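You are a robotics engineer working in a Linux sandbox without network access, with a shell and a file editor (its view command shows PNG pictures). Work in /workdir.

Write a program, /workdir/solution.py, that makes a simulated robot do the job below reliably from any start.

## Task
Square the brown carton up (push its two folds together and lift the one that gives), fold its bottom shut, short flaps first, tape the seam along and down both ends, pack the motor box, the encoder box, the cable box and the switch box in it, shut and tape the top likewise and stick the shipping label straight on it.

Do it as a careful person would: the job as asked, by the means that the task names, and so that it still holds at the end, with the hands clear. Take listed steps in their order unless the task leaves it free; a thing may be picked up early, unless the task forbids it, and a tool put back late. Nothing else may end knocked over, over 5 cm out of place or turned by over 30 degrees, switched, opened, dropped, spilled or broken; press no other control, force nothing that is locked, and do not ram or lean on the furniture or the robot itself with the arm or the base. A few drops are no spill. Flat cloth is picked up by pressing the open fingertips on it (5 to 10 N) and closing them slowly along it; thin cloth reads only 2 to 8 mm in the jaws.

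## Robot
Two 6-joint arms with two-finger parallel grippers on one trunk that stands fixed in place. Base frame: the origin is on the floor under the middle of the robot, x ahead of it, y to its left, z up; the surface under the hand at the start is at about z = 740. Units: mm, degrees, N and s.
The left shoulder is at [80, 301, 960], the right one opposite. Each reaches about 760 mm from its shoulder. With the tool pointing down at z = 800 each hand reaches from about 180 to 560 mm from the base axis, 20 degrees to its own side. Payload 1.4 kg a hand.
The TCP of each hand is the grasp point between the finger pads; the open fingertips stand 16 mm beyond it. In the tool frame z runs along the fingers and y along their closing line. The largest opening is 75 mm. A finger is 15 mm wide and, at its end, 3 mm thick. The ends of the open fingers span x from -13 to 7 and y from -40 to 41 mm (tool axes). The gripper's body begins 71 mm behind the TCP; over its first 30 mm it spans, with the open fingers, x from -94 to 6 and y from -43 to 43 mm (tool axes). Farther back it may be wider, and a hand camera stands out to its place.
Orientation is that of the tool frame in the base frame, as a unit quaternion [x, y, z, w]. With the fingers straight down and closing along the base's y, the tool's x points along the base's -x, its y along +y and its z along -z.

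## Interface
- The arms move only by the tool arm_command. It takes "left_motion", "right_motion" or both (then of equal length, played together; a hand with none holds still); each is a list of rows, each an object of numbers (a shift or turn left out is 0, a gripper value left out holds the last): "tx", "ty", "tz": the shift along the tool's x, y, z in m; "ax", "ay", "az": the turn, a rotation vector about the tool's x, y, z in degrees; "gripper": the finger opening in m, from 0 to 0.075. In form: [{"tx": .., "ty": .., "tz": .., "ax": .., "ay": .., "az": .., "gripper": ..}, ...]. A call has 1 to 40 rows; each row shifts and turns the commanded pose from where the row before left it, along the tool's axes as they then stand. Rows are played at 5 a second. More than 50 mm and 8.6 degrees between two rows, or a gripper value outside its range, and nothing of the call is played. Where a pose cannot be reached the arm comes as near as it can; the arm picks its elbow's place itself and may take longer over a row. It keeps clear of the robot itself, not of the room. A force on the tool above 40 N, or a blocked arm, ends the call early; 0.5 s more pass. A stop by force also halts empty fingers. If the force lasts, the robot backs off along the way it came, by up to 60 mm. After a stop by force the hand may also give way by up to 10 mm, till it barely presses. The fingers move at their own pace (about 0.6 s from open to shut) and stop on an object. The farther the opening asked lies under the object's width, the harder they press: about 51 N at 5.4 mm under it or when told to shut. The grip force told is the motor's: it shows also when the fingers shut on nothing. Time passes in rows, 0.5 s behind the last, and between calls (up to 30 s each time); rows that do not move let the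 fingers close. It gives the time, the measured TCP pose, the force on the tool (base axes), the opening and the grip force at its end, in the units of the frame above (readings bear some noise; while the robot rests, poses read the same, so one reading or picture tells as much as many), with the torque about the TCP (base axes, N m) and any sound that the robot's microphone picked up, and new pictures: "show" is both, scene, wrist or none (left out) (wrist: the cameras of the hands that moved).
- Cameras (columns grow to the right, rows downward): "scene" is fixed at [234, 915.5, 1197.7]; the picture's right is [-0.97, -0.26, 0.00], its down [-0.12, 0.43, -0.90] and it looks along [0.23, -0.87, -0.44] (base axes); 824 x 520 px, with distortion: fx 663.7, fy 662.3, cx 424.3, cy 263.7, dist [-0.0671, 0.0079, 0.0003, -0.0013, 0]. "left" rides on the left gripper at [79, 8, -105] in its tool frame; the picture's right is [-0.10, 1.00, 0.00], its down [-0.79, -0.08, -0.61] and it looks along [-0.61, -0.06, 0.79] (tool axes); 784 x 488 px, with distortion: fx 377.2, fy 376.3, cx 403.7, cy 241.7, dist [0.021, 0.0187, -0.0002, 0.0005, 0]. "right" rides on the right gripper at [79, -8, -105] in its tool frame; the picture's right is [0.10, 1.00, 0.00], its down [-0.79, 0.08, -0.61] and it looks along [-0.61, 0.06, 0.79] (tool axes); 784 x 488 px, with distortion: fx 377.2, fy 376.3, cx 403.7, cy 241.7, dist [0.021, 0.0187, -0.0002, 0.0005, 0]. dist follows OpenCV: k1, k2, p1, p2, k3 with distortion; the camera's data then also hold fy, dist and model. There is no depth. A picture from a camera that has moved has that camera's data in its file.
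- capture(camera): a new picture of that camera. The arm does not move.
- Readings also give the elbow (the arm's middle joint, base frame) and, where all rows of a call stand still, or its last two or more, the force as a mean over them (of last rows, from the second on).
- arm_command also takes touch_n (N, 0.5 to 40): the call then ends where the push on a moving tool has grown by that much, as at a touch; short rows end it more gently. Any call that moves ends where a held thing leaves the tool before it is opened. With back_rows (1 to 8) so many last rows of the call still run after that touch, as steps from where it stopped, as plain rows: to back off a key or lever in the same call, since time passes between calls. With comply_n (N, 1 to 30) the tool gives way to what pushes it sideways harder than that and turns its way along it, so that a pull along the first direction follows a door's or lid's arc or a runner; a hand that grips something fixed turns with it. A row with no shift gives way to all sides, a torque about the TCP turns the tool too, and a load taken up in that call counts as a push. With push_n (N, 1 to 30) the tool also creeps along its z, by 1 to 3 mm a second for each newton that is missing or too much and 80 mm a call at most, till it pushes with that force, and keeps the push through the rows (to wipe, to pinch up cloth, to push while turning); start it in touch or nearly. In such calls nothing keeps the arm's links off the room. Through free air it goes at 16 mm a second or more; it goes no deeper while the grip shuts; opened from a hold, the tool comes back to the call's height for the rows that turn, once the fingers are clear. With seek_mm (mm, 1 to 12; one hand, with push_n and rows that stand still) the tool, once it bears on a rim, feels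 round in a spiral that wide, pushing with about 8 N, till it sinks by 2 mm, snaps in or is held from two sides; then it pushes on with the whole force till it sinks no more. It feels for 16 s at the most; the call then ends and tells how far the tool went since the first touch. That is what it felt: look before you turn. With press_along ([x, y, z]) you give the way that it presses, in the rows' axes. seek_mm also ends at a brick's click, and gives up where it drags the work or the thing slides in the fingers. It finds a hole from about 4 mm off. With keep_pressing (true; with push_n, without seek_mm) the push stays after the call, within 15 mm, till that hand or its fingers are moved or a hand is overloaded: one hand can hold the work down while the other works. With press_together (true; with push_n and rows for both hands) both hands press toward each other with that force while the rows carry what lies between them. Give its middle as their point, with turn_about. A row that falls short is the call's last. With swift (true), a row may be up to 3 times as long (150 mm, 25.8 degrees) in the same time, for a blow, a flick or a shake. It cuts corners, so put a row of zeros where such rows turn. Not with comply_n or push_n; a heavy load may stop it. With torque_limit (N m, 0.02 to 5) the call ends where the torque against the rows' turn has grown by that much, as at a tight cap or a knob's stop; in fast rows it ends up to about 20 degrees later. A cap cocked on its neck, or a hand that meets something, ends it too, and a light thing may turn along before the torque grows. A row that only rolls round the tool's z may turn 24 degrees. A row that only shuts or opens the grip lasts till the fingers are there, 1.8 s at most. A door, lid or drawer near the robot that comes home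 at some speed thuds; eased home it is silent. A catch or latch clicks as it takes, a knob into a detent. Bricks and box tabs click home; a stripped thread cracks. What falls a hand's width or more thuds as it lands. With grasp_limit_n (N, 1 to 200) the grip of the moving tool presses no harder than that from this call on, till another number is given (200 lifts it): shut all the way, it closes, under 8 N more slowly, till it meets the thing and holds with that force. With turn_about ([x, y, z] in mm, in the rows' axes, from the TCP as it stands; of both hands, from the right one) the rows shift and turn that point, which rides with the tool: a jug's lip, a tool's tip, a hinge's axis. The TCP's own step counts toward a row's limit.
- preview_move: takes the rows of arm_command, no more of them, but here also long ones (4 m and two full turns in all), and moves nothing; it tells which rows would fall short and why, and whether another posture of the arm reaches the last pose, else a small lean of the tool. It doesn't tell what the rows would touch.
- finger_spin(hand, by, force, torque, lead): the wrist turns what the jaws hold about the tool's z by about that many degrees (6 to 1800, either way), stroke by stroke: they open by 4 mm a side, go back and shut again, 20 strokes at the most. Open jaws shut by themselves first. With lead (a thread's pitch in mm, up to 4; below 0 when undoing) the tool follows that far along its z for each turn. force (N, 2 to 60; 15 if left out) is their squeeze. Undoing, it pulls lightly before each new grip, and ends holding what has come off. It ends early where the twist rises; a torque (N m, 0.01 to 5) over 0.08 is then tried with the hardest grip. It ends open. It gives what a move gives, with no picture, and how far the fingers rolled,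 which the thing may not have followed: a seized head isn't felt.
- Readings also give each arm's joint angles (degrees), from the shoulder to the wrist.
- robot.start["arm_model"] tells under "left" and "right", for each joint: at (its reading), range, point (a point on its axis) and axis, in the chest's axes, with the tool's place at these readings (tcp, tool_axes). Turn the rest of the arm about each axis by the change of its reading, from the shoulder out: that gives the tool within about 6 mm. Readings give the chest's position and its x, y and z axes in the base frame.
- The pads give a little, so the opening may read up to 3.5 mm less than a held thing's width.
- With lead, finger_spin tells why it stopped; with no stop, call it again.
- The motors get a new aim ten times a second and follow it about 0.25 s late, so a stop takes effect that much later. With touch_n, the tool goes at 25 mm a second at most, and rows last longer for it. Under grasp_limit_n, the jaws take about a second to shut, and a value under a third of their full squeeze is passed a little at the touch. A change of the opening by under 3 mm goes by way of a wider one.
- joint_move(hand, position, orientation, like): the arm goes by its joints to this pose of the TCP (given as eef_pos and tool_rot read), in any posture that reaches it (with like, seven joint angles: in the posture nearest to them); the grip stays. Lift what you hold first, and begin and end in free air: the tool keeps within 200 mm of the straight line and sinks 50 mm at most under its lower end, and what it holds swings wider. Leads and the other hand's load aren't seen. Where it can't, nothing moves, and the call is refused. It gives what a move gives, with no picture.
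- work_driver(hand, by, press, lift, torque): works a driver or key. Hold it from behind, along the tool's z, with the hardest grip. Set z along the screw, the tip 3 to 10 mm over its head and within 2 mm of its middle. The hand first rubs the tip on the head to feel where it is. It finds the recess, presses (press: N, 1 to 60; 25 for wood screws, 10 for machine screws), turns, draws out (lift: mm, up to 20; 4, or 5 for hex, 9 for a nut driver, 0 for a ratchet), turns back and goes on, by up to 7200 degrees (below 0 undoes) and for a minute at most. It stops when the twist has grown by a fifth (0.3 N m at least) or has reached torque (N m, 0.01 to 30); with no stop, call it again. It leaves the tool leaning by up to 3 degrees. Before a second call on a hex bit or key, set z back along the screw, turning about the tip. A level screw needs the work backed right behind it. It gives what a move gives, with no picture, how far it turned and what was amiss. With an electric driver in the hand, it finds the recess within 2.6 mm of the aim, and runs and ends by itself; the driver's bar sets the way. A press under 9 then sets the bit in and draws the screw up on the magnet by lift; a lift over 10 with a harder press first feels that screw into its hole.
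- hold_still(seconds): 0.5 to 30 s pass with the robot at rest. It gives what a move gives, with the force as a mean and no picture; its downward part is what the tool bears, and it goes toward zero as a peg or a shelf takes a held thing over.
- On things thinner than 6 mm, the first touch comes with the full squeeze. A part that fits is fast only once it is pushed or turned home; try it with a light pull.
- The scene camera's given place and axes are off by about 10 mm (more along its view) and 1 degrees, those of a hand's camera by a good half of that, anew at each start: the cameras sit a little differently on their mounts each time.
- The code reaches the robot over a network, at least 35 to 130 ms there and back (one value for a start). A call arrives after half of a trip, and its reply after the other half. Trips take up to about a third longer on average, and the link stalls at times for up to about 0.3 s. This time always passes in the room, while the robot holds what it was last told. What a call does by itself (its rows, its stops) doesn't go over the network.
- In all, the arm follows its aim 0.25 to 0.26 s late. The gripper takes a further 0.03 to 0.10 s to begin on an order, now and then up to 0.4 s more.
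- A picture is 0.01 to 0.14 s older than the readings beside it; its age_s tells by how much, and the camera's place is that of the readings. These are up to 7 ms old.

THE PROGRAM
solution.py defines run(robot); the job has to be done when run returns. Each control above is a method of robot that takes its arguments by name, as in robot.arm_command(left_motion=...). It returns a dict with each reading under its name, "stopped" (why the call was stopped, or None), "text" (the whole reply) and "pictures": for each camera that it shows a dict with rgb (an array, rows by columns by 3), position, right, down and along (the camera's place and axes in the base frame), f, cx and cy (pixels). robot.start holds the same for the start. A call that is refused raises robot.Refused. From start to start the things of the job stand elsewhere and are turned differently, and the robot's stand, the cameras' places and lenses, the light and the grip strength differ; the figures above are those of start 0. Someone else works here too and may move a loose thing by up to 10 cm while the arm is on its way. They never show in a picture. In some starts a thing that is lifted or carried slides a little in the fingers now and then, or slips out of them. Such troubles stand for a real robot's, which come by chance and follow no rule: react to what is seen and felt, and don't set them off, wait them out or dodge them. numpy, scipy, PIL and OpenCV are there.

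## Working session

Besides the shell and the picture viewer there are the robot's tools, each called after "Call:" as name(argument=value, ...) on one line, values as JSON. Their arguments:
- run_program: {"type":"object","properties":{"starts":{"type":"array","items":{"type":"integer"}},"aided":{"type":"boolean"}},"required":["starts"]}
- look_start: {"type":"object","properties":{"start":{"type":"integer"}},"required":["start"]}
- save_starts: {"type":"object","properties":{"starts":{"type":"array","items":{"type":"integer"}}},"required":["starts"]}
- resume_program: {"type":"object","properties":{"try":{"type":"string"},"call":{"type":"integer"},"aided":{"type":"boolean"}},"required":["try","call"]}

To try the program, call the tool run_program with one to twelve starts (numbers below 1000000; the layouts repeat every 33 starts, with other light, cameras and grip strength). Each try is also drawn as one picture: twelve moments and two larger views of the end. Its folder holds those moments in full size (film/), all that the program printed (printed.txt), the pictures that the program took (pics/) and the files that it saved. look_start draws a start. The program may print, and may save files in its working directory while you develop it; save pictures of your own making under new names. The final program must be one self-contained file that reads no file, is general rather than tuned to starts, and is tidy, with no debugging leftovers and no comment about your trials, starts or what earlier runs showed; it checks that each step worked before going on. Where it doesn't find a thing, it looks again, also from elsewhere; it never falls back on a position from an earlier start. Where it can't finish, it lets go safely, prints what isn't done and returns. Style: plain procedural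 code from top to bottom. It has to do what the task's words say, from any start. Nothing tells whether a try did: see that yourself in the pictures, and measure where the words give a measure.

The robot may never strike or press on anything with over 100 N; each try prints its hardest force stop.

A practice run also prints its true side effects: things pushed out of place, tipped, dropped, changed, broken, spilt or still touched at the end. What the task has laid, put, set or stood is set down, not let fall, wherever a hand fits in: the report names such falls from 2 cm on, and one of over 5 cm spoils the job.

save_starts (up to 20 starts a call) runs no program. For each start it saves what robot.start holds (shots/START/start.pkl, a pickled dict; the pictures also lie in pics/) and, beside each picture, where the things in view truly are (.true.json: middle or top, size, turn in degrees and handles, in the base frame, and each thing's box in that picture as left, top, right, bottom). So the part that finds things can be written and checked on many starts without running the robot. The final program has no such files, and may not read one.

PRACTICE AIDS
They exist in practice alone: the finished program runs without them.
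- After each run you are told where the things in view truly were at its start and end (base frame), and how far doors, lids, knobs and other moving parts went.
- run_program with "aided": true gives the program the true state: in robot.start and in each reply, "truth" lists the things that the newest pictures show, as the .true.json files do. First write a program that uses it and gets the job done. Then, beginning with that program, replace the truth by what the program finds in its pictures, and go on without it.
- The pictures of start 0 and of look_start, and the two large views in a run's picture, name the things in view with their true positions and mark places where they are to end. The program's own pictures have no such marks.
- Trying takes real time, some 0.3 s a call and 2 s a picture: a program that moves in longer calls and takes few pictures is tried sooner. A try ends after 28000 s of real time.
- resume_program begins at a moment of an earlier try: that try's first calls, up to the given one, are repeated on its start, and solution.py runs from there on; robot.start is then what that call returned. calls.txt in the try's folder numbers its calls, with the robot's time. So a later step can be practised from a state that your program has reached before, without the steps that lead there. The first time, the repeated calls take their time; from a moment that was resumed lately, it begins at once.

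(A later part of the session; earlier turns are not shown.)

View /tmp/a.png

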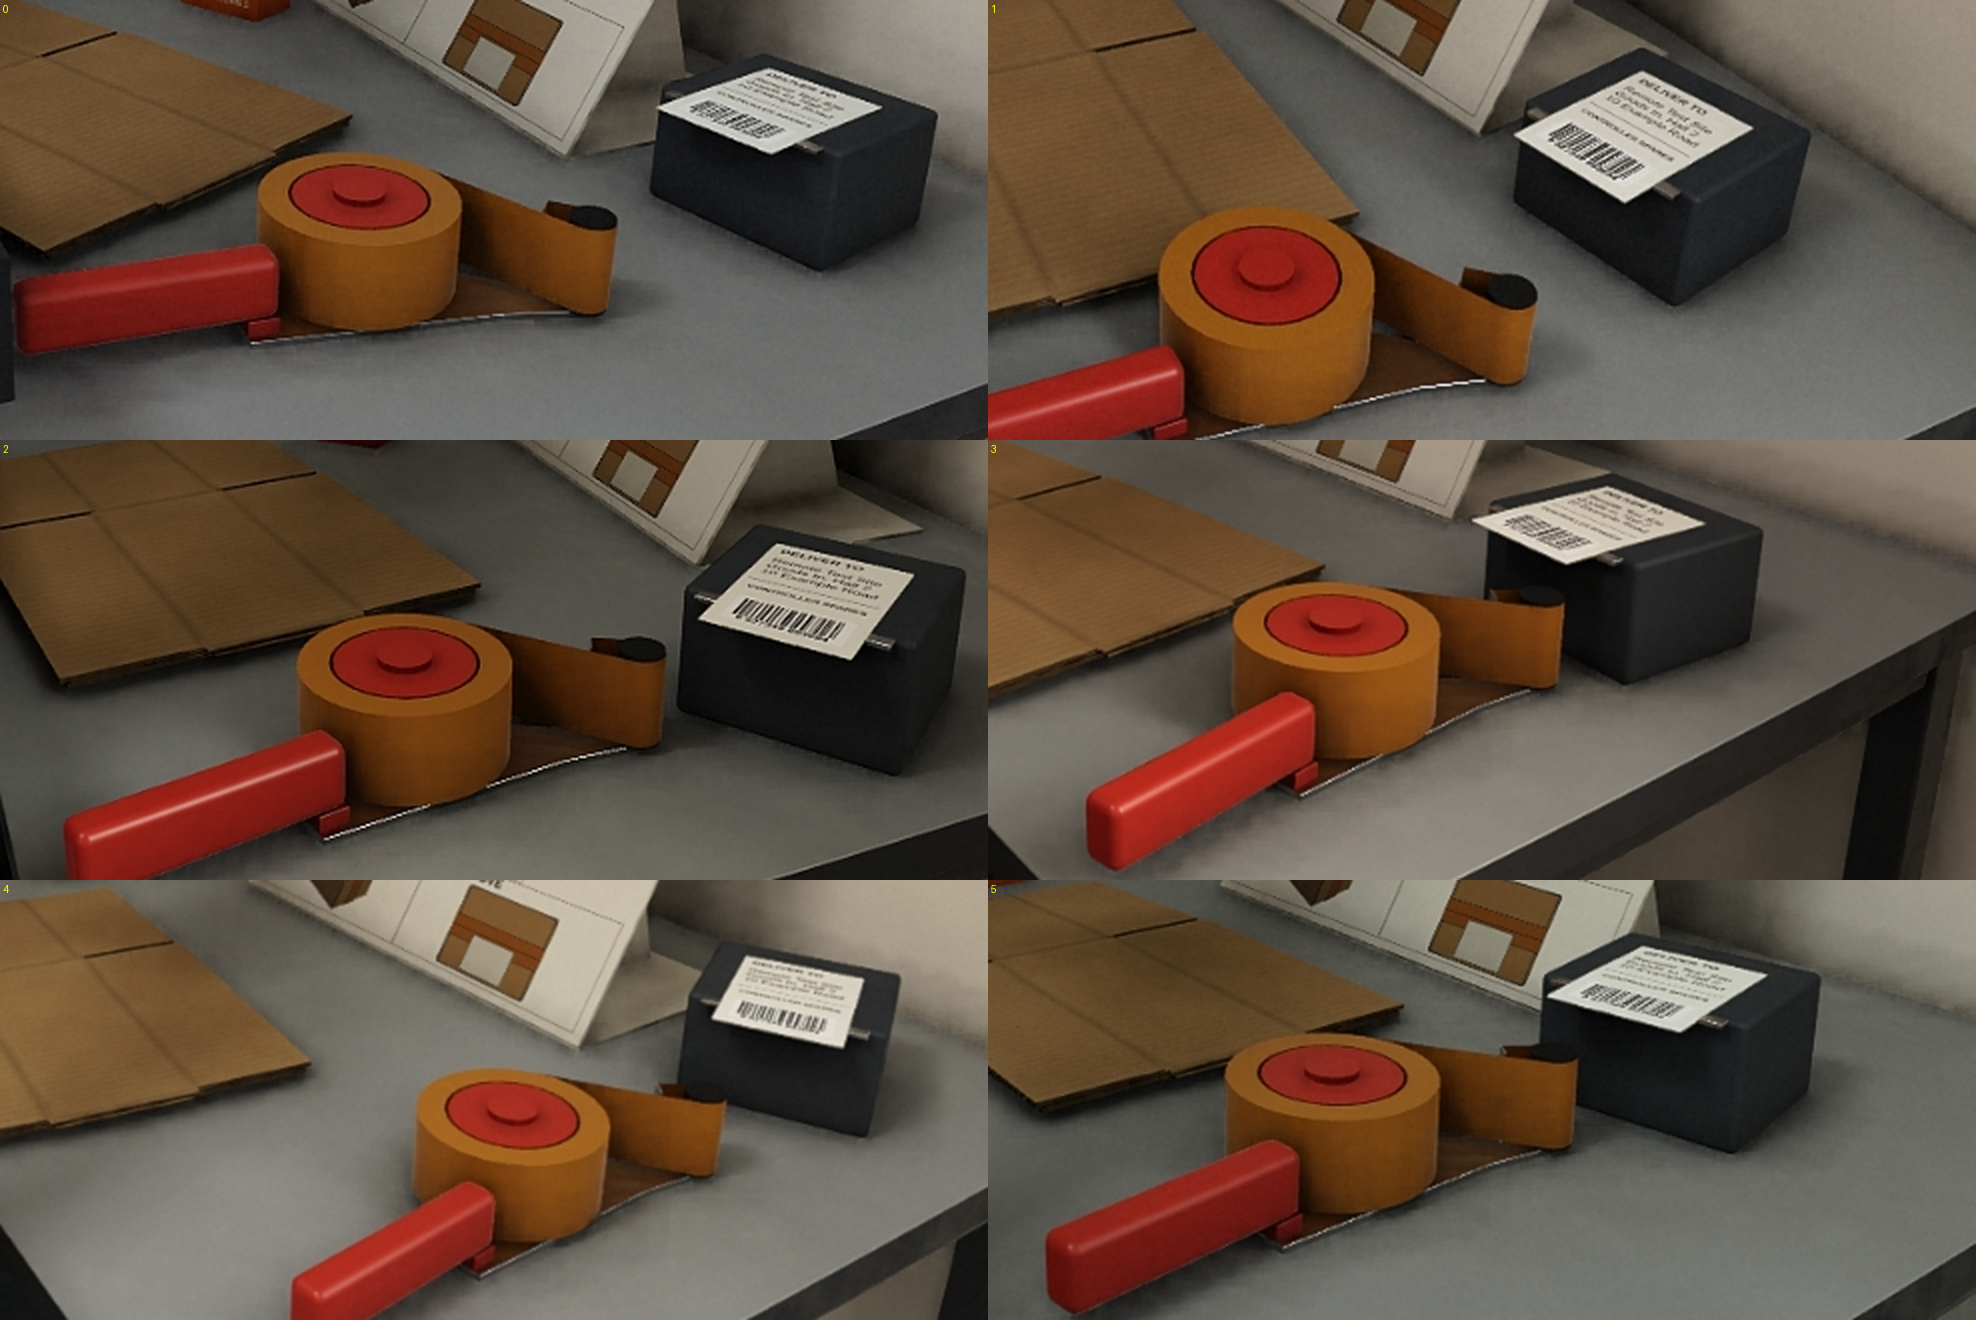

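View /tmp/b.png

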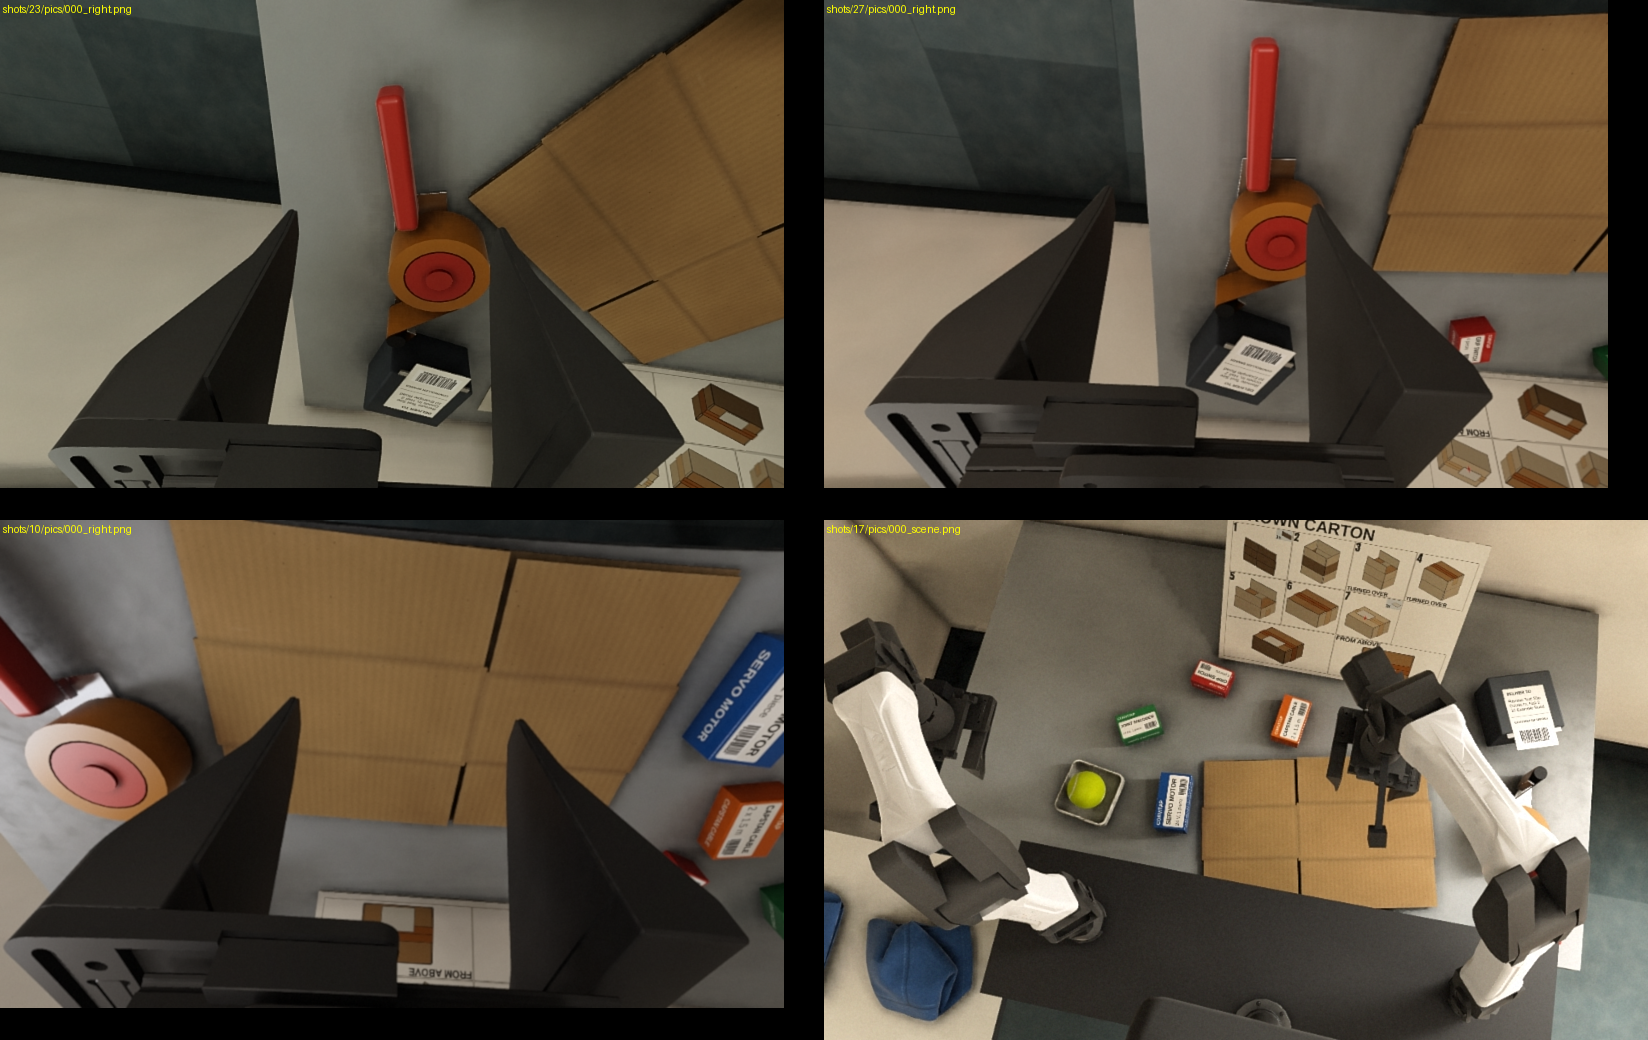

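```bash
cd /workdir; cat > tools/kin.py <<'E'
import numpy as np
from scipy.spatial.transform import Rotation as Rot
BASE={'left':np.array([60.,300.,960.]),'right':np.array([60.,-300.,960.])}
UPPER,FORE,FORE_BEND,LINK,HAND,OFFSET=264.0,252.2,13.75,74.0,166.3,44.0
LOW=np.array([-148,-88,2,-88,-88,-118.]);HIGH=np.array([173,118,175,88,88,118.])
def ik(side,p,R,flip=False):
    """joint angles (azimuth, shoulder, elbow, pitch, yaw, roll) or None"""
    w=p-HAND*R[:,2]-OFFSET*R[:,0]-BASE[side]
    az=np.arctan2(w[1],w[0]); r=np.array([np.cos(az),np.sin(az),0]); n=np.array([-np.sin(az),np.cos(az),0])
    z=R[:,2]; yaw=np.arcsin(np.clip(z@n,-1,1)); th=np.arctan2(z@r,z[2])%(2*np.pi)
    if th>1.75*np.pi: th-=2*np.pi
    d=np.sin(th)*r+np.cos(th)*np.array([0,0,1.])
    x0=np.cross(n,d); y0=np.cross(z,x0)
    roll=np.arctan2(R[:,0]@y0,R[:,0]@x0)
    a=w@r-20-LINK*np.sin(th); b=w[2]-LINK*np.cos(th)
    c=(a*a+b*b-UPPER**2-FORE**2)/(2*UPPER*FORE)
    if abs(c)>1: return None
    e=np.arccos(c); s=np.arctan2(a,b)-np.arctan2(FORE*np.sin(e),UPPER+FORE*np.cos(e))
    az,s,e,th,yaw,roll=np.degrees([az,s,e,th,yaw,roll]); e+=FORE_BEND
    return np.array([az,s,e,th-s-e,yaw,roll])
if __name__=='__main__':
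    import pickle
    for i in [0,1,2,23,13]:
        s=pickle.load(open(f'shots/{i}/start.pkl','rb'))
        for side in ['left','right']:
            print(side,ik(side,np.array(s[side+'_eef_pos']),Rot.from_quat(s[side+'_tool_rot']).as_matrix()).round(1),s[side+'_joint angles'])
E
python3 tools/kin.py
cat > solution.py <<'E'
import time, os, sys
import numpy as np
def run(robot):
    print(os.getcwd(), os.listdir('.'), os.path.exists('/workdir/tools/kin.py'), os.cpu_count())
    print([m for m in dir(robot) if not m.startswith('_')])
    def show(tag,r):
        print(tag, r['time'], r['right_eef_pos'], r['right_tool_rot'], r['right_wrist_force'], r['left_eef_pos'], r['stopped'], round(time.time()-t0,2))
    t0=time.time()
    show('start',robot.start)
    for i in range(3):
        show('zero',robot.arm_command(right_motion=[{'tx':0}]*2))
    for i in range(2):
        show('down',robot.arm_command(right_motion=[{'tz':0.02}]*2))
    for i in range(2):
        show('zero',robot.arm_command(right_motion=[{'tx':0}]*2))
    for i in range(2):
        show('up',robot.arm_command(right_motion=[{'tz':-0.02}]*2))
    for i in range(4):
        show('fwd',robot.arm_command(right_motion=[{'tx':-0.002}]))
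    show('fwd',robot.arm_command(right_motion=[{'tx':-0.046}]*2))
    show('back',robot.arm_command(right_motion=[{'tx':0.025}]*4))
    show('side',robot.arm_command(right_motion=[{'ty':-0.025}]*12))
    r=robot.arm_command(right_motion=[{'tx':0}]*40); show('long',r)
    r=robot.arm_command(right_motion=[{'tx':0}],show='both'); show('pics',r)
    print(r['text']); print(r.keys()); print(r['truth'])
    r=robot.capture(camera='right'); print(r.keys(), r['text'], time.time()-t0)
    r=robot.preview_move(right_motion=[{'tx':-0.3},{'tx':-0.3}]); print(r)
    r=robot.hold_still(seconds=1); print(r['text'])
E
```

```text
left [ 3.4 13.2 94.6 72.2 -0.3  3.6] [-3.4, 13.3, 0.0, 94.6, 72.2, 89.6, -3.6]
right [47.2 23.5 81.  75.4  0.3 47.1] [47.3, 23.5, 0.0, 81.0, 75.4, 89.8, 47.2]
left [39.6 23.7 80.7 75.   0.7 39.4] [-39.7, 23.7, 0.0, 80.7, 75.0, 90.6, -39.5]
right [43.6 16.  82.2 81.6 -0.2 43.3] [43.5, 16.1, 0.0, 82.1, 81.7, 90.2, 43.4]
left [49.5  3.5 93.4 82.6  1.  49.4] [-49.6, 3.4, 0.0, 93.6, 82.4, 91.0, -49.5]
right [47.9 24.5 79.8 75.6  0.4 47.6] [47.9, 24.6, 0.0, 79.7, 75.7, 89.6, 47.6]
left [-30.2  14.7  80.1  85.   -0.4 -29.9] [30.2, 14.7, 0.0, 80.1, 85.0, 89.7, 30.0]
right [-30.    5.2  99.3  75.1  -0.7 -29.8] [-30.0, 5.3, 0.0, 99.2, 75.2, 90.7, -29.8]
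left [36.7  5.1 89.1 85.   0.6 36.6] [-36.7, 5.2, 0.0, 89.1, 85.1, 90.6, -36.6]
right [42.2 13.6 83.5 83.   0.2 42.2] [42.2, 13.6, 0.0, 83.5, 83.0, 89.7, 42.1]
```

Call:
run_program(starts=[0], aided=true)

```text
start 0: the program ran to its end; ended at 28 s after 21 calls; force stops 0; side effects: none; picture: runs/003_start0/film.png
truly, at the start (base frame, mm): brown carton middle [479.0, 141.0, 742.0], turned -117.0 degrees; motor box middle [312.0, 371.0, 760.0], turned -100.0 degrees; brown carton inside top [439.0, 161.0, 828.0], turned -117.0 degrees; encoder box middle [396.0, 385.0, 757.0], turned -99.0 degrees; cable box middle [511.0, 357.0, 754.0], turned -138.0 degrees; switch box middle [596.0, 461.0, 755.0], turned -160.0 degrees; shipping label middle [706.0, -357.0, 815.0], turned -86.0 degrees; brown carton right bottom flap middle [307.0, -2.0, 745.0], turned to -0.0 degrees (shut 90.0, open 0.0); brown carton back bottom flap middle [319.0, 31.0, 752.0], turned to 0.0 degrees (shut 90.0, open 0.0); brown carton back wall middle [403.0, -11.0, 752.0], turned to 178.0 degrees (shut 90.0, open 0.0); brown carton left bottom flap middle [415.0, 213.0, 749.0], turned to 0.0 degrees (shut 90.0, open 0.0); brown carton front bottom flap middle [395.0, 183.0, 742.0], turned to 0.0 degrees (shut 90.0, open 0.0); brown carton left wall middle [495.0, 172.0, 749.0], turned to 2.0 degrees (shut 90.0, open 0.0); brown carton back top flap middle [487.0, -53.0, 752.0], turned to 0.0 degrees (shut 90.0, open 0.0); tennis ball middle [454.0, 564.0, 777.0], turned -91.0 degrees; white dish middle [454.0, 564.0, 751.0], turned -91.0 degrees
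truly, at the end (base frame, mm): brown carton middle [479.0, 141.0, 742.0], turned -117.0 degrees; motor box middle [312.0, 371.0, 760.0], turned -100.0 degrees; brown carton inside top [439.0, 161.0, 828.0], turned -117.0 degrees; encoder box middle [396.0, 385.0, 757.0], turned -99.0 degrees; cable box middle [511.0, 357.0, 754.0], turned -138.0 degrees; switch box middle [596.0, 461.0, 755.0], turned -160.0 degrees; shipping label middle [706.0, -357.0, 815.0], turned -86.0 degrees; brown carton left bottom flap middle [415.0, 213.0, 749.0], turned to 0.0 degrees (shut 90.0, open 0.0); brown carton front bottom flap middle [395.0, 183.0, 742.0], turned to 0.0 degrees (shut 90.0, open 0.0); red tape gun middle [436.0, -309.0, 769.0], turned 14.0 degrees; brown carton left wall middle [495.0, 172.0, 749.0], turned to 2.0 degrees (shut 90.0, open 0.0); tennis ball middle [454.0, 564.0, 777.0], turned -91.0 degrees; white dish middle [454.0, 564.0, 751.0], turned -91.0 degrees; brown carton back bottom flap middle [319.0, 31.0, 752.0], turned to 0.0 degrees (shut 90.0, open 0.0); brown carton left top flap middle [575.0, 132.0, 749.0], turned to 0.0 degrees (shut 90.0, open 0.0); brown carton right wall middle [387.0, -43.0, 745.0], turned to 2.0 degrees (shut 90.0, open 0.0)
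truly, parts that move: brown carton right bottom flap turns from 90 (shut) to 0 (open) degrees: -0 at the start, -0 to -0 on the way, -0 at the end; brown carton back bottom flap turns from 90 (shut) to 0 (open) degrees: 0 at the start, 0 to 0 on the way, 0 at the end; brown carton back wall turns from 90 (shut) to 0 (open) degrees: 178 at the start, 178 to 178 on the way, 178 at the end; brown carton left bottom flap turns from 90 (shut) to 0 (open) degrees: 0 at the start, 0 to 0 on the way, 0 at the end; brown carton front bottom flap turns from 90 (shut) to 0 (open) degrees: 0 at the start, 0 to 0 on the way, 0 at the end; brown carton left wall turns from 90 (shut) to 0 (open) degrees: 2 at the start, 2 to 2 on the way, 2 at the end; brown carton back top flap turns from 90 (shut) to 0 (open) degrees: 0 at the start, 0 to 0 on the way, 0 at the end; brown carton front top flap turns from 90 (shut) to 0 (open) degrees: 0 at the start, 0 to 0 on the way, 0 at the end
tom flap', 'centre': [415.0, 213.0, 749.0], 'handles': [[371.0, 204.0, 750.0]], 'moves': 'turns', 'axis': [-0.45, -0.89, 0.03], 'pivot': [453.0, 193.0, 749.0], 'now': 0.0, 'shut_open': [90.0, 0.0]}, {'name': 'brown carton front bottom flap', 'centre': [395.0, 183.0, 742.0], 'handles': [[382.0, 233.0, 742.0]], 'moves': 'turns', 'axis': [0.45, 0.89, 0.0], 'pivot': [434.0, 163.0, 742.0], 'now': 0.0, 'shut_open': [90.0, 0.0]}, {'name': 'red tape gun', 'centre': [436.0, -309.0, 769.0], 'size': [307.0, 125.0, 58.0], 'yaw': 14.0, 'tilt': 0, 'foot_top_z': [740.0, 798.0], 'handles': [[349.0, -349.0, 769.0]]}, {'name': 'brown carton left wall', 'centre': [495.0, 172.0, 749.0], 'moves': 'turns', 'axis': [-0.89, 0.45, 0.0], 'pivot': [457.0, 96.0, 750.0], 'now': 2.0, 'shut_open': [90.0, 0.0]}, {'name': 'tennis ball',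 'centre': [454.0, 564.0, 777.0], 'size': [66.0, 66.0, 66.0], 'yaw': -91.0, 'tilt': 0, 'foot_top_z': [744.0, 810.0]}, {'name': 'white dish', 'centre': [454.0, 564.0, 751.0], 'size': [100.0, 100.0, 22.0], 'yaw': -91.0, 'tilt': 0, 'foot_top_z': [740.0, 762.0]}, {'name': 'brown carton back bottom flap', 'centre': [319.0, 31.0, 752.0], 'handles': [[270.0, 12.0, 752.0]], 'moves': 'turns', 'axis': [-0.45, -0.89, 0.0], 'pivot': [358.0, 12.0, 752.0], 'now': 0.0, 'shut_open': [90.0, 0.0]}, {'name': 'brown carton left top flap', 'centre': [575.0, 132.0, 749.0], 'handles': [[606.0, 116.0, 749.0]], 'moves': 'turns', 'axis': [0.45, 0.89, -0.03], 'pivot': [537.0, 151.0, 749.0], 'now': 0.0, 'shut_open': [90.0, 0.0]}, {'name': 'brown carton right wall', 'centre': [387.0, -43.0, 745.0], 'moves': 'turns', 'axis': [-0.89, 0.45, 0.0], 'pivot': [425.0, 34.0, 743.0], 'now': 2.0, 'shut_open': [90.0, 0.0]}], 'pictures': {}}
time: 27.8
left_eef_pos: [347.4, 318.9, 958.8]
left_tool_rot: [0.002, 1.0, -0.003, 0.0]
left_wrist_force: [-0.1, 1.1, 0.8]
left_mean force: [-0.19, 0.13, -0.19]
left_moment: [0.01, -0.03, 0.01]
left_gripper_width: 75.1
left_grasp_force: 0.1
left_joint angles: [-3.4, 13.3, 0.0, 94.6, 72.2, 89.6, -3.6]
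left_elbow: [139.9, 304.8, 1216.9]
right_eef_pos: [271.3, -322.3, 957.4]
right_tool_rot: [0.0, 1.0, -0.004, -0.002]
right_wrist_force: [0.3, -0.2, 0.2]
right_mean force: [0.46, 0.08, 0.19]
right_moment: [-0.04, -0.01, 0.0]
right_gripper_width: 75.1
right_grasp_force: 0.1
right_joint angles: [-4.7, -2.9, 0.0, 112.7, 70.5, 90.4, -4.7]
right_elbow: [66.0, -301.1, 1224.0]
chest position: [0.1, 0.0, 959.9]
chest axes: [[1.0, 0.0, 0.0], [0.0, 1.0, 0.0], [0.0, 0.0, 1.0]]
```

```bash
cd /workdir; ls -R runs/003_start0; cut -c1-330 runs/003_start0/printed.txt | grep -v '^left_\|^right_\|^chest'; head -5 runs/003_start0/calls.txt; grep -o "{'stopped'.\{900\}" runs/003_start0/printed.txt
```

```text
runs/003_start0:
calls.txt
film
film.png
pics
printed.txt
solution.py

runs/003_start0/film:
00_0s.png
01_6s.png
02_6s.png
03_11s.png
04_11s.png
05_17s.png
06_17s.png
07_25s.png
08_25s.png
09_26s.png
10_26s.png
11_28s.png

runs/003_start0/pics:
000_left.json
000_left.png
000_right.json
000_right.png
000_scene.json
000_scene.png
022_right.json
022_right.png
022_scene.json
022_scene.png
023_right.json
023_right.png
/workdir/runs/003_start0 ['.link', 'solution.py', 'printed.txt', 'pics'] True 2
['Refused', 'start']
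start 0.0 [271.6, -22.3, 958.5] [-0.001, 1.0, 0.002, -0.002] [-0.3, 0.1, -0.1] [347.4, 318.8, 958.7] None 0.0
zero 1.0 [271.5, -22.1, 958.5] [-0.002, 1.0, 0.002, -0.002] [-0.1, 0.0, -0.5] [347.3, 319.0, 958.7] None 0.8
zero 1.9 [271.5, -22.1, 958.5] [-0.002, 1.0, 0.002, -0.002] [0.1, 0.0, -1.0] [347.3, 319.0, 958.7] None 1.62
zero 2.9 [271.5, -22.1, 958.5] [-0.002, 1.0, 0.002, -0.002] [0.0, 0.7, -0.4] [347.3, 319.0, 958.7] None 2.27
down 3.8 [271.5, -21.9, 921.4] [-0.001, 1.0, 0.003, 0.001] [1.3, -0.6, 1.1] [347.3, 319.0, 958.7] None 3.22
down 4.8 [270.8, -21.5, 882.0] [-0.001, 1.0, 0.003, 0.0] [0.9, 1.4, 0.5] [347.3, 319.0, 958.7] None 3.97
zero 5.7 [270.7, -21.6, 882.1] [-0.001, 1.0, 0.003, 0.0] [0.2, -0.3, 0.4] [347.3, 319.0, 958.7] None 4.98
zero 6.7 [270.7, -21.6, 882.1] [-0.001, 1.0, 0.003, 0.0] [-0.3, -0.1, 0.0] [347.3, 319.0, 958.7] None 6.89
up 7.6 [270.4, -22.8, 915.1] [-0.002, 1.0, -0.002, -0.004] [-1.2, -0.4, -1.7] [347.3, 318.9, 958.7] None 7.64
up 8.6 [270.5, -24.3, 955.6] [-0.001, 1.0, -0.002, -0.004] [-1.2, -0.8, -2.2] [347.3, 319.0, 958.7] None 8.39
fwd 9.3 [272.3, -22.4, 957.6] [-0.001, 1.0, 0.002, -0.001] [-0.8, -1.5, -0.3] [347.3, 319.0, 958.7] None 8.95
fwd 10.1 [273.4, -22.2, 958.8] [-0.001, 1.0, 0.004, 0.0] [-2.0, -1.0, -1.1] [347.3, 319.0, 958.7] None 9.53
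fwd 10.8 [276.2, -21.5, 958.9] [-0.001, 1.0, 0.003, 0.0] [-2.9, -2.0, -1.1] [347.3, 319.0, 958.7] None 10.1
fwd 11.6 [278.0, -21.8, 957.8] [-0.001, 1.0, 0.003, 0.0] [-3.7, -1.8, -0.9] [347.3, 318.9, 958.7] None 11.74
fwd 12.5 [371.5, -21.4, 955.8] [0.0, 1.0, 0.003, 0.001] [-5.2, -4.5, -1.9] [347.3, 319.2, 958.7] None 12.87
back 13.9 [272.7, -23.6, 955.5] [-0.001, 1.0, -0.001, -0.004] [4.3, 3.0, 0.7] [347.4, 318.9, 958.7] None 14.43
side 16.8 [271.5, -322.4, 957.5] [-0.001, 1.0, -0.004, -0.002] [-0.2, 0.8, 0.2] [347.4, 318.9, 958.7] None 17.15
long 25.4 [271.4, -322.3, 957.4] [0.0, 1.0, -0.004, -0.002] [2.3, 1.3, 1.0] [347.4, 318.9, 958.8] None 26.28
pics 26.1 [271.4, -322.3, 957.4] [0.0, 1.0, -0.004, -0.002] [0.5, 0.4, 0.3] [347.4, 318.9, 958.8] None 29.9
time: 26.1
right joints allow a turn about the tool's z of: [130.0, -120.0]
dict_keys(['stopped', 'text', 'time', 'left_eef_pos', 'left_tool_rot', 'left_wrist_force', 'left_mean force', 'left_moment', 'left_gripper_width', 'left_grasp_force', 'left_joint angles', 'left_elbow', 'right_eef_pos', 'right_tool_rot', 'right_wrist_force', 'right_mean force', 'right_moment', 'right_gripper_width', 'right_grasp_
[{'name': 'brown carton', 'centre': [479.0, 141.0, 742.0], 'size': [240.0, 101.0, 4.0], 'yaw': -117.0, 'tilt': 0, 'foot_top_z': [740.0, 743.0]}, {'name': 'motor box', 'centre': [312.0, 371.0, 760.0], 'size': [100.0, 55.0, 40.0], 'yaw': -100.0, 'tilt': 0, 'foot_top_z': [740.0, 780.0]}, {'name': 'brown carton inside', 'top': [439.
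dict_keys(['stopped', 'text', 'taken', 'truth', 'pictures']) taken 30.7263286113739
{'stopped': None, 'text': 'right hand would fall short: row 1, 2 (row 1: joint 4 at its end (1 is at the shoulder); short by 103.0 mm and 0.0 degrees; no clear posture reaches the last pose from here)', 'right hand would fall short': 'row 1, 2 (row 1: joint 4 at its end (1 is at the shoulder); short by 103.0 mm and 0.0 degrees; 
time: 27.8
1 1.0 s arm_command
2 1.9 s arm_command
3 2.9 s arm_command
4 3.8 s arm_command
5 4.8 s arm_command
{'stopped': None, 'text': 'right hand would fall short: row 1, 2 (row 1: joint 4 at its end (1 is at the shoulder); short by 103.0 mm and 0.0 degrees; no clear posture reaches the last pose from here)', 'right hand would fall short': 'row 1, 2 (row 1: joint 4 at its end (1 is at the shoulder); short by 103.0 mm and 0.0 degrees; no clear posture reaches the last pose from here)', 'truth': [{'name': 'brown carton', 'centre': [479.0, 141.0, 742.0], 'size': [240.0, 101.0, 4.0], 'yaw': -117.0, 'tilt': 0, 'foot_top_z': [740.0, 743.0]}, {'name': 'motor box', 'centre': [312.0, 371.0, 760.0], 'size': [100.0, 55.0, 40.0], 'yaw': -100.0, 'tilt': 0, 'foot_top_z': [740.0, 780.0]}, {'name': 'brown carton inside', 'top': [439.0, 161.0, 828.0], 'size': [228.0, 158.0], 'yaw': -117.0}, {'name': 'encoder box', 'centre': [396.0, 385.0, 757.0], 'size': [75.0, 50.0, 35.0], 'yaw': -99.0, 'tilt': 0, 'foot_top_z': [740.0,
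```

View /workdir/runs/003_start0/film.png

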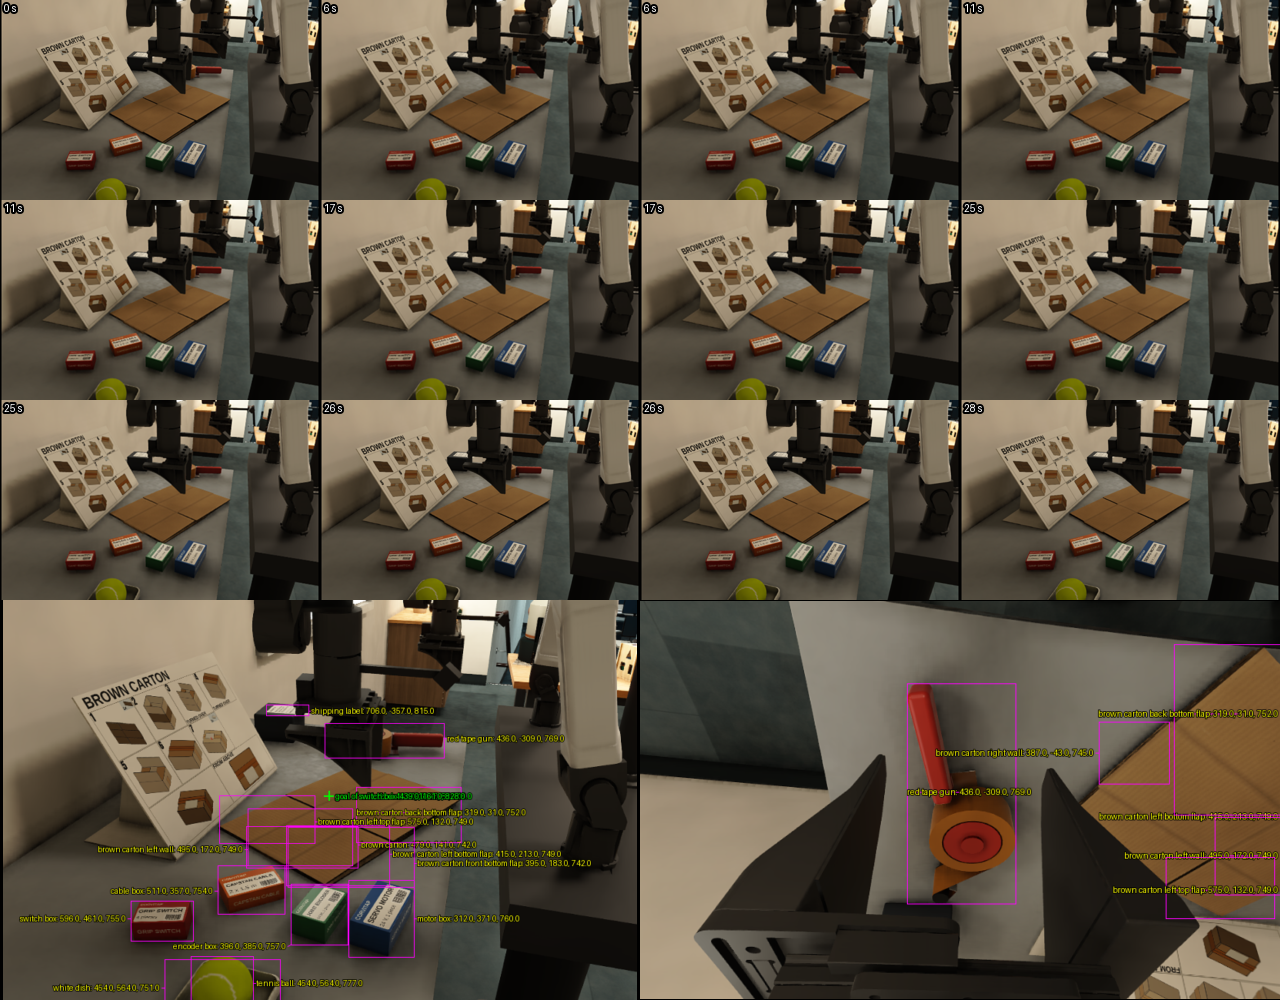

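```bash
cd /workdir; cat > tools/camfit.py <<'E'
import numpy as np, json, pickle, itertools
from scipy.spatial.transform import Rotation as Rot
from scipy.optimize import least_squares
def axes(c): return np.array([c['right'],c['down'],c['along']],float).T
def proj(c,P,pos=None,R=None):
    R=axes(c) if R is None else R; pos=np.array(c['position']) if pos is None else pos
    q=(np.atleast_2d(P)-pos)@R; x=q[:,0]/q[:,2]; y=q[:,1]/q[:,2]; k1,k2,p1,p2,k3=c['dist']; r=x*x+y*y
    g=1+k1*r+k2*r*r
    return np.c_[c['f']*(x*g+2*p1*x*y+p2*(r+2*x*x))+c['cx'],c['fy']*(y*g+p1*(r+2*y*y)+2*p2*x*y)+c['cy']]
def corners(t):
    R=Rot.from_euler('z',t['yaw'],degrees=True).as_matrix()
    return np.array([np.array(t['centre'])+R@(np.array(s)*np.array(t['size'])/2) for s in itertools.product([-1,1],repeat=3)])
def fit(c,things,prior=(15,0.08)):
    ts=[t for t in things if 'box' in t and t['name'] in('motor box','encoder box','cable box','switch box','shipping label') and t['box'][0]>0 and t['box'][1]>0 and t['box'][2]<2*c['cx']-20 and t['box'][3]<2*c['cy']-20]
    def res(x):
        R=Rot.from_rotvec(x[3:]).as_matrix()@axes(c); pos=np.array(c['position'])+x[:3]; o=[x[:3]/prior[0],x[3:]/prior[1]]
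        for t in ts:
            u=proj(c,corners(t),pos,R); o.append(np.r_[u.min(0),u.max(0)]-t['box'])
        return np.concatenate(o)
    s=least_squares(res,np.zeros(6)); return s.x,len(ts),np.sqrt(np.mean(s.fun[6:]**2)) if ts else 0
if __name__=='__main__':
  for i in range(33):
    s=pickle.load(open(f'shots/{i}/start.pkl','rb')); o=f'{i:2d}'
    for cam in ['scene','left','right']:
        c=s['pictures'][cam]; x,n,e=fit(c,json.load(open(f'shots/{i}/pics/000_{cam}.true.json'))['things'])
        if n<3: o+=' | -'; continue
        o+=f' | {cam} n{n} e{e:.1f} d{x[:3].round(0)} r{np.degrees(x[3:]).round(1)}'
        if cam!='scene':
            tcp=np.array(s[cam+'_eef_pos']); o+=f" tcp{(c['position']+x[:3]+Rot.from_rotvec(x[3:]).apply(tcp-c['position'])-tcp).round(0)}"
    print(o)
E
python3 tools/camfit.py; python3 -c "
import pickle
for i in range(0,33,4):
    s=pickle.load(open(f'shots/{i}/start.pkl','rb'))['pictures']
    print([(k,v['rgb'].shape,v['f'],v['cx'],v['cy'],v['dist'][:2]) for k,v in s.items()])
"
```

```text
 0 | scene n5 e1.1 d[ 9. 12.  9.] r[-0.1  1.2  0.2] | - | right n3 e9.9 d[56. -0. 52.] r[-0.6  8.4  2.2] tcp[40.  1. 41.]
 1 | scene n5 e3.5 d[-67.  30.  31.] r[-1.9 -1.8 -3.3] | - | right n4 e3.0 d[ -6.   8. -20.] r[-0.7 -0.1  3.5] tcp[ -7.  11. -20.]
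 2 | scene n5 e0.6 d[-4. 11.  7.] r[-0.3 -0.4 -0.1] | left n4 e6.6 d[ -4. -19.  15.] r[-2.9  1.   0.8] tcp[ -6. -23.  14.] | -
 3 | scene n5 e0.4 d[-5.  5. -1.] r[-0.5 -0.3 -0.9] | left n4 e3.4 d[ -1. -15. -14.] r[ 2.2 -2.4 -0.8] tcp[  3. -12. -11.] | right n3 e12.7 d[20. 47. -2.] r[-5.2  2.5  3.1] tcp[15. 41. -6.]
 4 | scene n5 e1.7 d[-7.  7. -7.] r[-0.3 -1.  -0.1] | left n4 e16.6 d[-38. -75. -29.] r[ 5.1 -6.8  4.8] tcp[-27. -59. -19.] | right n4 e14.0 d[-26.  68. -33.] r[ 0.5 -4.3 -0.9] tcp[-18.  68. -26.]
 5 | scene n5 e1.3 d[ 3. -8. -3.] r[-0.5  0.2  0.2] | left n3 e0.6 d[-6. -6. -1.] r[ 2.  -2.3  3.4] tcp[-2.  3.  2.] | -
 6 | scene n5 e2.4 d[-60. -18.  22.] r[ 0.1 -0.8 -1.9] | left n4 e11.3 d[-120.  -94.  208.] r[4.9 6.8 4.2] tcp[-133.  -79.  200.] | -
 7 | scene n5 e0.6 d[-3. -7.  3.] r[ 1.1 -0.2 -0.8] | left n4 e3.2 d[-9.  0.  9.] r[-1.1 -2.2  0. ] tcp[-5. -2. 12.] | right n4 e15.8 d[-34.  -9. -58.] r[ 2.4 -9.8  0.2] tcp[-17.  -4. -43.]
 8 | scene n5 e0.4 d[-8.  3. -8.] r[-0.9  1.2  0.4] | left n3 e10.7 d[-14.  -3.  89.] r[ 1.   6.9 -1. ] tcp[-27.  -2.  80.] | right n4 e12.1 d[16. 57. -1.] r[-5.2  0.3 -0.3] tcp[15. 47. -2.]
 9 | scene n5 e0.5 d[-6.  2.  2.] r[ 0.1  0.7 -0.4] | left n3 e1.8 d[-5. 13. -0.] r[-2.4 -0.4 -1.7] tcp[-4.  6.  1.] | -
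10 | scene n5 e0.4 d[ 6. -7.  4.] r[ 0.5 -0.3 -0.3] | left n3 e1.4 d[ 7. -9. 14.] r[ 1.   3.8 -5.3] tcp[ -1. -14.   9.] | -
11 | scene n4 e0.3 d[14.  0. 13.] r[-0.1 -0.2  1. ] | left n3 e6.3 d[-20. -11. -11.] r[-0.2 -3.2  5. ] tcp[-14.  -5.  -7.] | -
12 | scene n5 e0.3 d[-2. -1. 10.] r[-0.3  0.1 -0.2] | - | -
13 | scene n5 e0.4 d[12. 13.  7.] r[-0.4 -1.2  0.8] | - | right n4 e11.9 d[ 23. -28.  11.] r[2.8 1.1 3.6] tcp[ 20. -18.  11.]
14 | scene n5 e0.5 d[ -1. -19.   9.] r[ 1.5  0.1 -0.2] | left n3 e6.0 d[ 3. -2. 13.] r[-1.4  0.9  1.7] tcp[ 2. -2. 12.] | right n4 e12.2 d[ 42. -41.   7.] r[-3.3  2.2  5.3] tcp[ 37. -40.   4.]
15 | scene n5 e2.3 d[-45.  -8.  12.] r[-0.4  0.6 -1.8] | left n3 e1.1 d[-3.  9. -1.] r[ 2.4 -2.8 -4.3] tcp[1. 7. 2.] | -
16 | scene n5 e0.3 d[ 8.  7. -7.] r[-0.4  0.3 -1.1] | left n3 e10.8 d[ 13. -46.  17.] r[4.9 4.7 4.6] tcp[  4. -31.  11.] | right n4 e20.7 d[ 57. -28.  21.] r[0.1 4.  3. ] tcp[ 49. -24.  16.]
17 | scene n5 e0.4 d[4. 3. 4.] r[ 0.5 -0.6 -0.2] | left n4 e0.9 d[-12.  -0.   8.] r[ 1.  -0.7  1.3] tcp[-11.   3.   9.] | -
18 | scene n5 e0.5 d[ 4.  5. -2.] r[-0.6 -0.5  0.5] | left n4 e2.8 d[ -8. -19.  -9.] r[-0.4 -0.1 -0. ] tcp[ -8. -19.  -8.] | -
19 | scene n5 e1.1 d[ 3. 20.  1.] r[-0.2  0.7  0. ] | - | right n3 e22.0 d[ 21.  56. -27.] r[-8.5 -1.4  1.7] tcp[ 24.  43. -25.]
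20 | scene n5 e0.3 d[-0. 16.  2.] r[ 0.5 -0.6 -0.2] | - | right n3 e4.7 d[-12. -25.  39.] r[-1.9  1.1  0.7] tcp[-14. -27.  37.]
21 | scene n5 e0.6 d[ -7. -11.   6.] r[-0.5  0.7 -0.5] | - | right n3 e0.5 d[ 9. -2. -1.] r[-1.2  2.8 -2.2] tcp[ 4. -7. -4.]
22 | scene n5 e0.4 d[-2.  7. -4.] r[-0.5  0.5  0.5] | - | -
23 | scene n5 e0.5 d[-6. 18.  6.] r[ 0.2  0.1 -0.1] | left n3 e8.2 d[-73. 115. -26.] r[-10.9 -10.   -5.9] tcp[-59.  88.  -7.] | -
24 | scene n5 e7.3 d[-80. -24.  41.] r[ 0.8 -0.6  3.3] | left n3 e1.1 d[ 10.  -4. -12.] r[-3.6  2.7  4.1] tcp[  6.  -5. -15.] | -
25 | scene n5 e1.1 d[-8.  1.  6.] r[ 0.1 -0.2 -0.4] | left n3 e0.3 d[15. -9. -8.] r[ 0.8  2.  -0.2] tcp[ 11.  -8. -11.] | right n3 e21.3 d[  1. -74.  -5.] r[ 5.5 -1.   3.9] tcp[  1. -58.  -2.]
26 | scene n5 e0.4 d[-3.  6. -6.] r[-0.2  0.5 -0.1] | - | -
27 | scene n5 e8.2 d[ 5. 39. 38.] r[ 0.   0.4 -1.3] | left n3 e1.4 d[-6.  1.  5.] r[ 0.1 -1.1  0.7] tcp[-5.  2.  7.] | -
28 | scene n5 e0.4 d[  4. -14.   4.] r[-0.6  0.3  1. ] | - | -
29 | scene n5 e0.4 d[15.  6.  3.] r[-0.1  0.8  0.4] | left n4 e5.3 d[ -2. -13.  -2.] r[ 0.8 -1.2 -0.1] tcp[  0. -12.  -1.] | -
30 | scene n5 e0.4 d[ 1. -1. -7.] r[-0.4 -0.3 -0.2] | left n3 e8.8 d[  32. -124.   64.] r[10.6  6.2  8.5] tcp[ 19. -93.  57.] | right n3 e13.6 d[  8. -30.  -5.] r[-0.7 -0.7  2.2] tcp[  9. -28.  -4.]
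31 | scene n5 e0.5 d[-7. -5.  3.] r[-0.3  0.7 -0.2] | left n4 e2.9 d[14. 10. 29.] r[ 0.8  4.9 -6.7] tcp[ 3.  3. 22.] | -
32 | scene n5 e0.5 d[ 3. -1.  1.] r[-0.3  0.  -0.5] | left n4 e10.4 d[-3. -4.  3.] r[0.9 0.2 2.1] tcp[-4.  1.  2.] | right n3 e22.0 d[  7.  90. -32.] r[-7.3 -2.5 -3. ] tcp[ 12.  73. -28.]
[('scene', (520, 824, 3), 663.7, 424.3, 263.7, array([-0.0671,  0.0079])), ('right', (488, 784, 3), 377.2, 403.7, 241.7, array([0.021 , 0.0187])), ('left', (488, 784, 3), 377.2, 403.7, 241.7, array([0.021 , 0.0187]))]
[('scene', (520, 824, 3), 663.7, 424.3, 263.7, array([-0.0671,  0.0079])), ('right', (488, 784, 3), 377.2, 403.7, 241.7, array([0.021 , 0.0187])), ('left', (488, 784, 3), 377.2, 403.7, 241.7, array([0.021 , 0.0187]))]
[('scene', (520, 824, 3), 663.7, 424.3, 263.7, array([-0.0671,  0.0079])), ('right', (488, 784, 3), 377.2, 403.7, 241.7, array([0.021 , 0.0187])), ('left', (488, 784, 3), 377.2, 403.7, 241.7, array([0.021 , 0.0187]))]
[('scene', (520, 824, 3), 663.7, 424.3, 263.7, array([-0.0671,  0.0079])), ('right', (488, 784, 3), 377.2, 403.7, 241.7, array([0.021 , 0.0187])), ('left', (488, 784, 3), 377.2, 403.7, 241.7, array([0.021 , 0.0187]))]
[('scene', (520, 824, 3), 663.7, 424.3, 263.7, array([-0.0671,  0.0079])), ('right', (488, 784, 3), 377.2, 403.7, 241.7, array([0.021 , 0.0187])), ('left', (488, 784, 3), 377.2, 403.7, 241.7, array([0.021 , 0.0187]))]
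[('scene', (520, 824, 3), 663.7, 424.3, 263.7, array([-0.0671,  0.0079])), ('right', (488, 784, 3), 377.2, 403.7, 241.7, array([0.021 , 0.0187])), ('left', (488, 784, 3), 377.2, 403.7, 241.7, array([0.021 , 0.0187]))]
[('scene', (520, 824, 3), 663.7, 424.3, 263.7, array([-0.0671,  0.0079])), ('right', (488, 784, 3), 377.2, 403.7, 241.7, array([0.021 , 0.0187])), ('left', (488, 784, 3), 377.2, 403.7, 241.7, array([0.021 , 0.0187]))]
[('scene', (520, 824, 3), 663.7, 424.3, 263.7, array([-0.0671,  0.0079])), ('right', (488, 784, 3), 377.2, 403.7, 241.7, array([0.021 , 0.0187])), ('left', (488, 784, 3), 377.2, 403.7, 241.7, array([0.021 , 0.0187]))]
[('scene', (520, 824, 3), 663.7, 424.3, 263.7, array([-0.0671,  0.0079])), ('right', (488, 784, 3), 377.2, 403.7, 241.7, array([0.021 , 0.0187])), ('left', (488, 784, 3), 377.2, 403.7, 241.7, array([0.021 , 0.0187]))]
```

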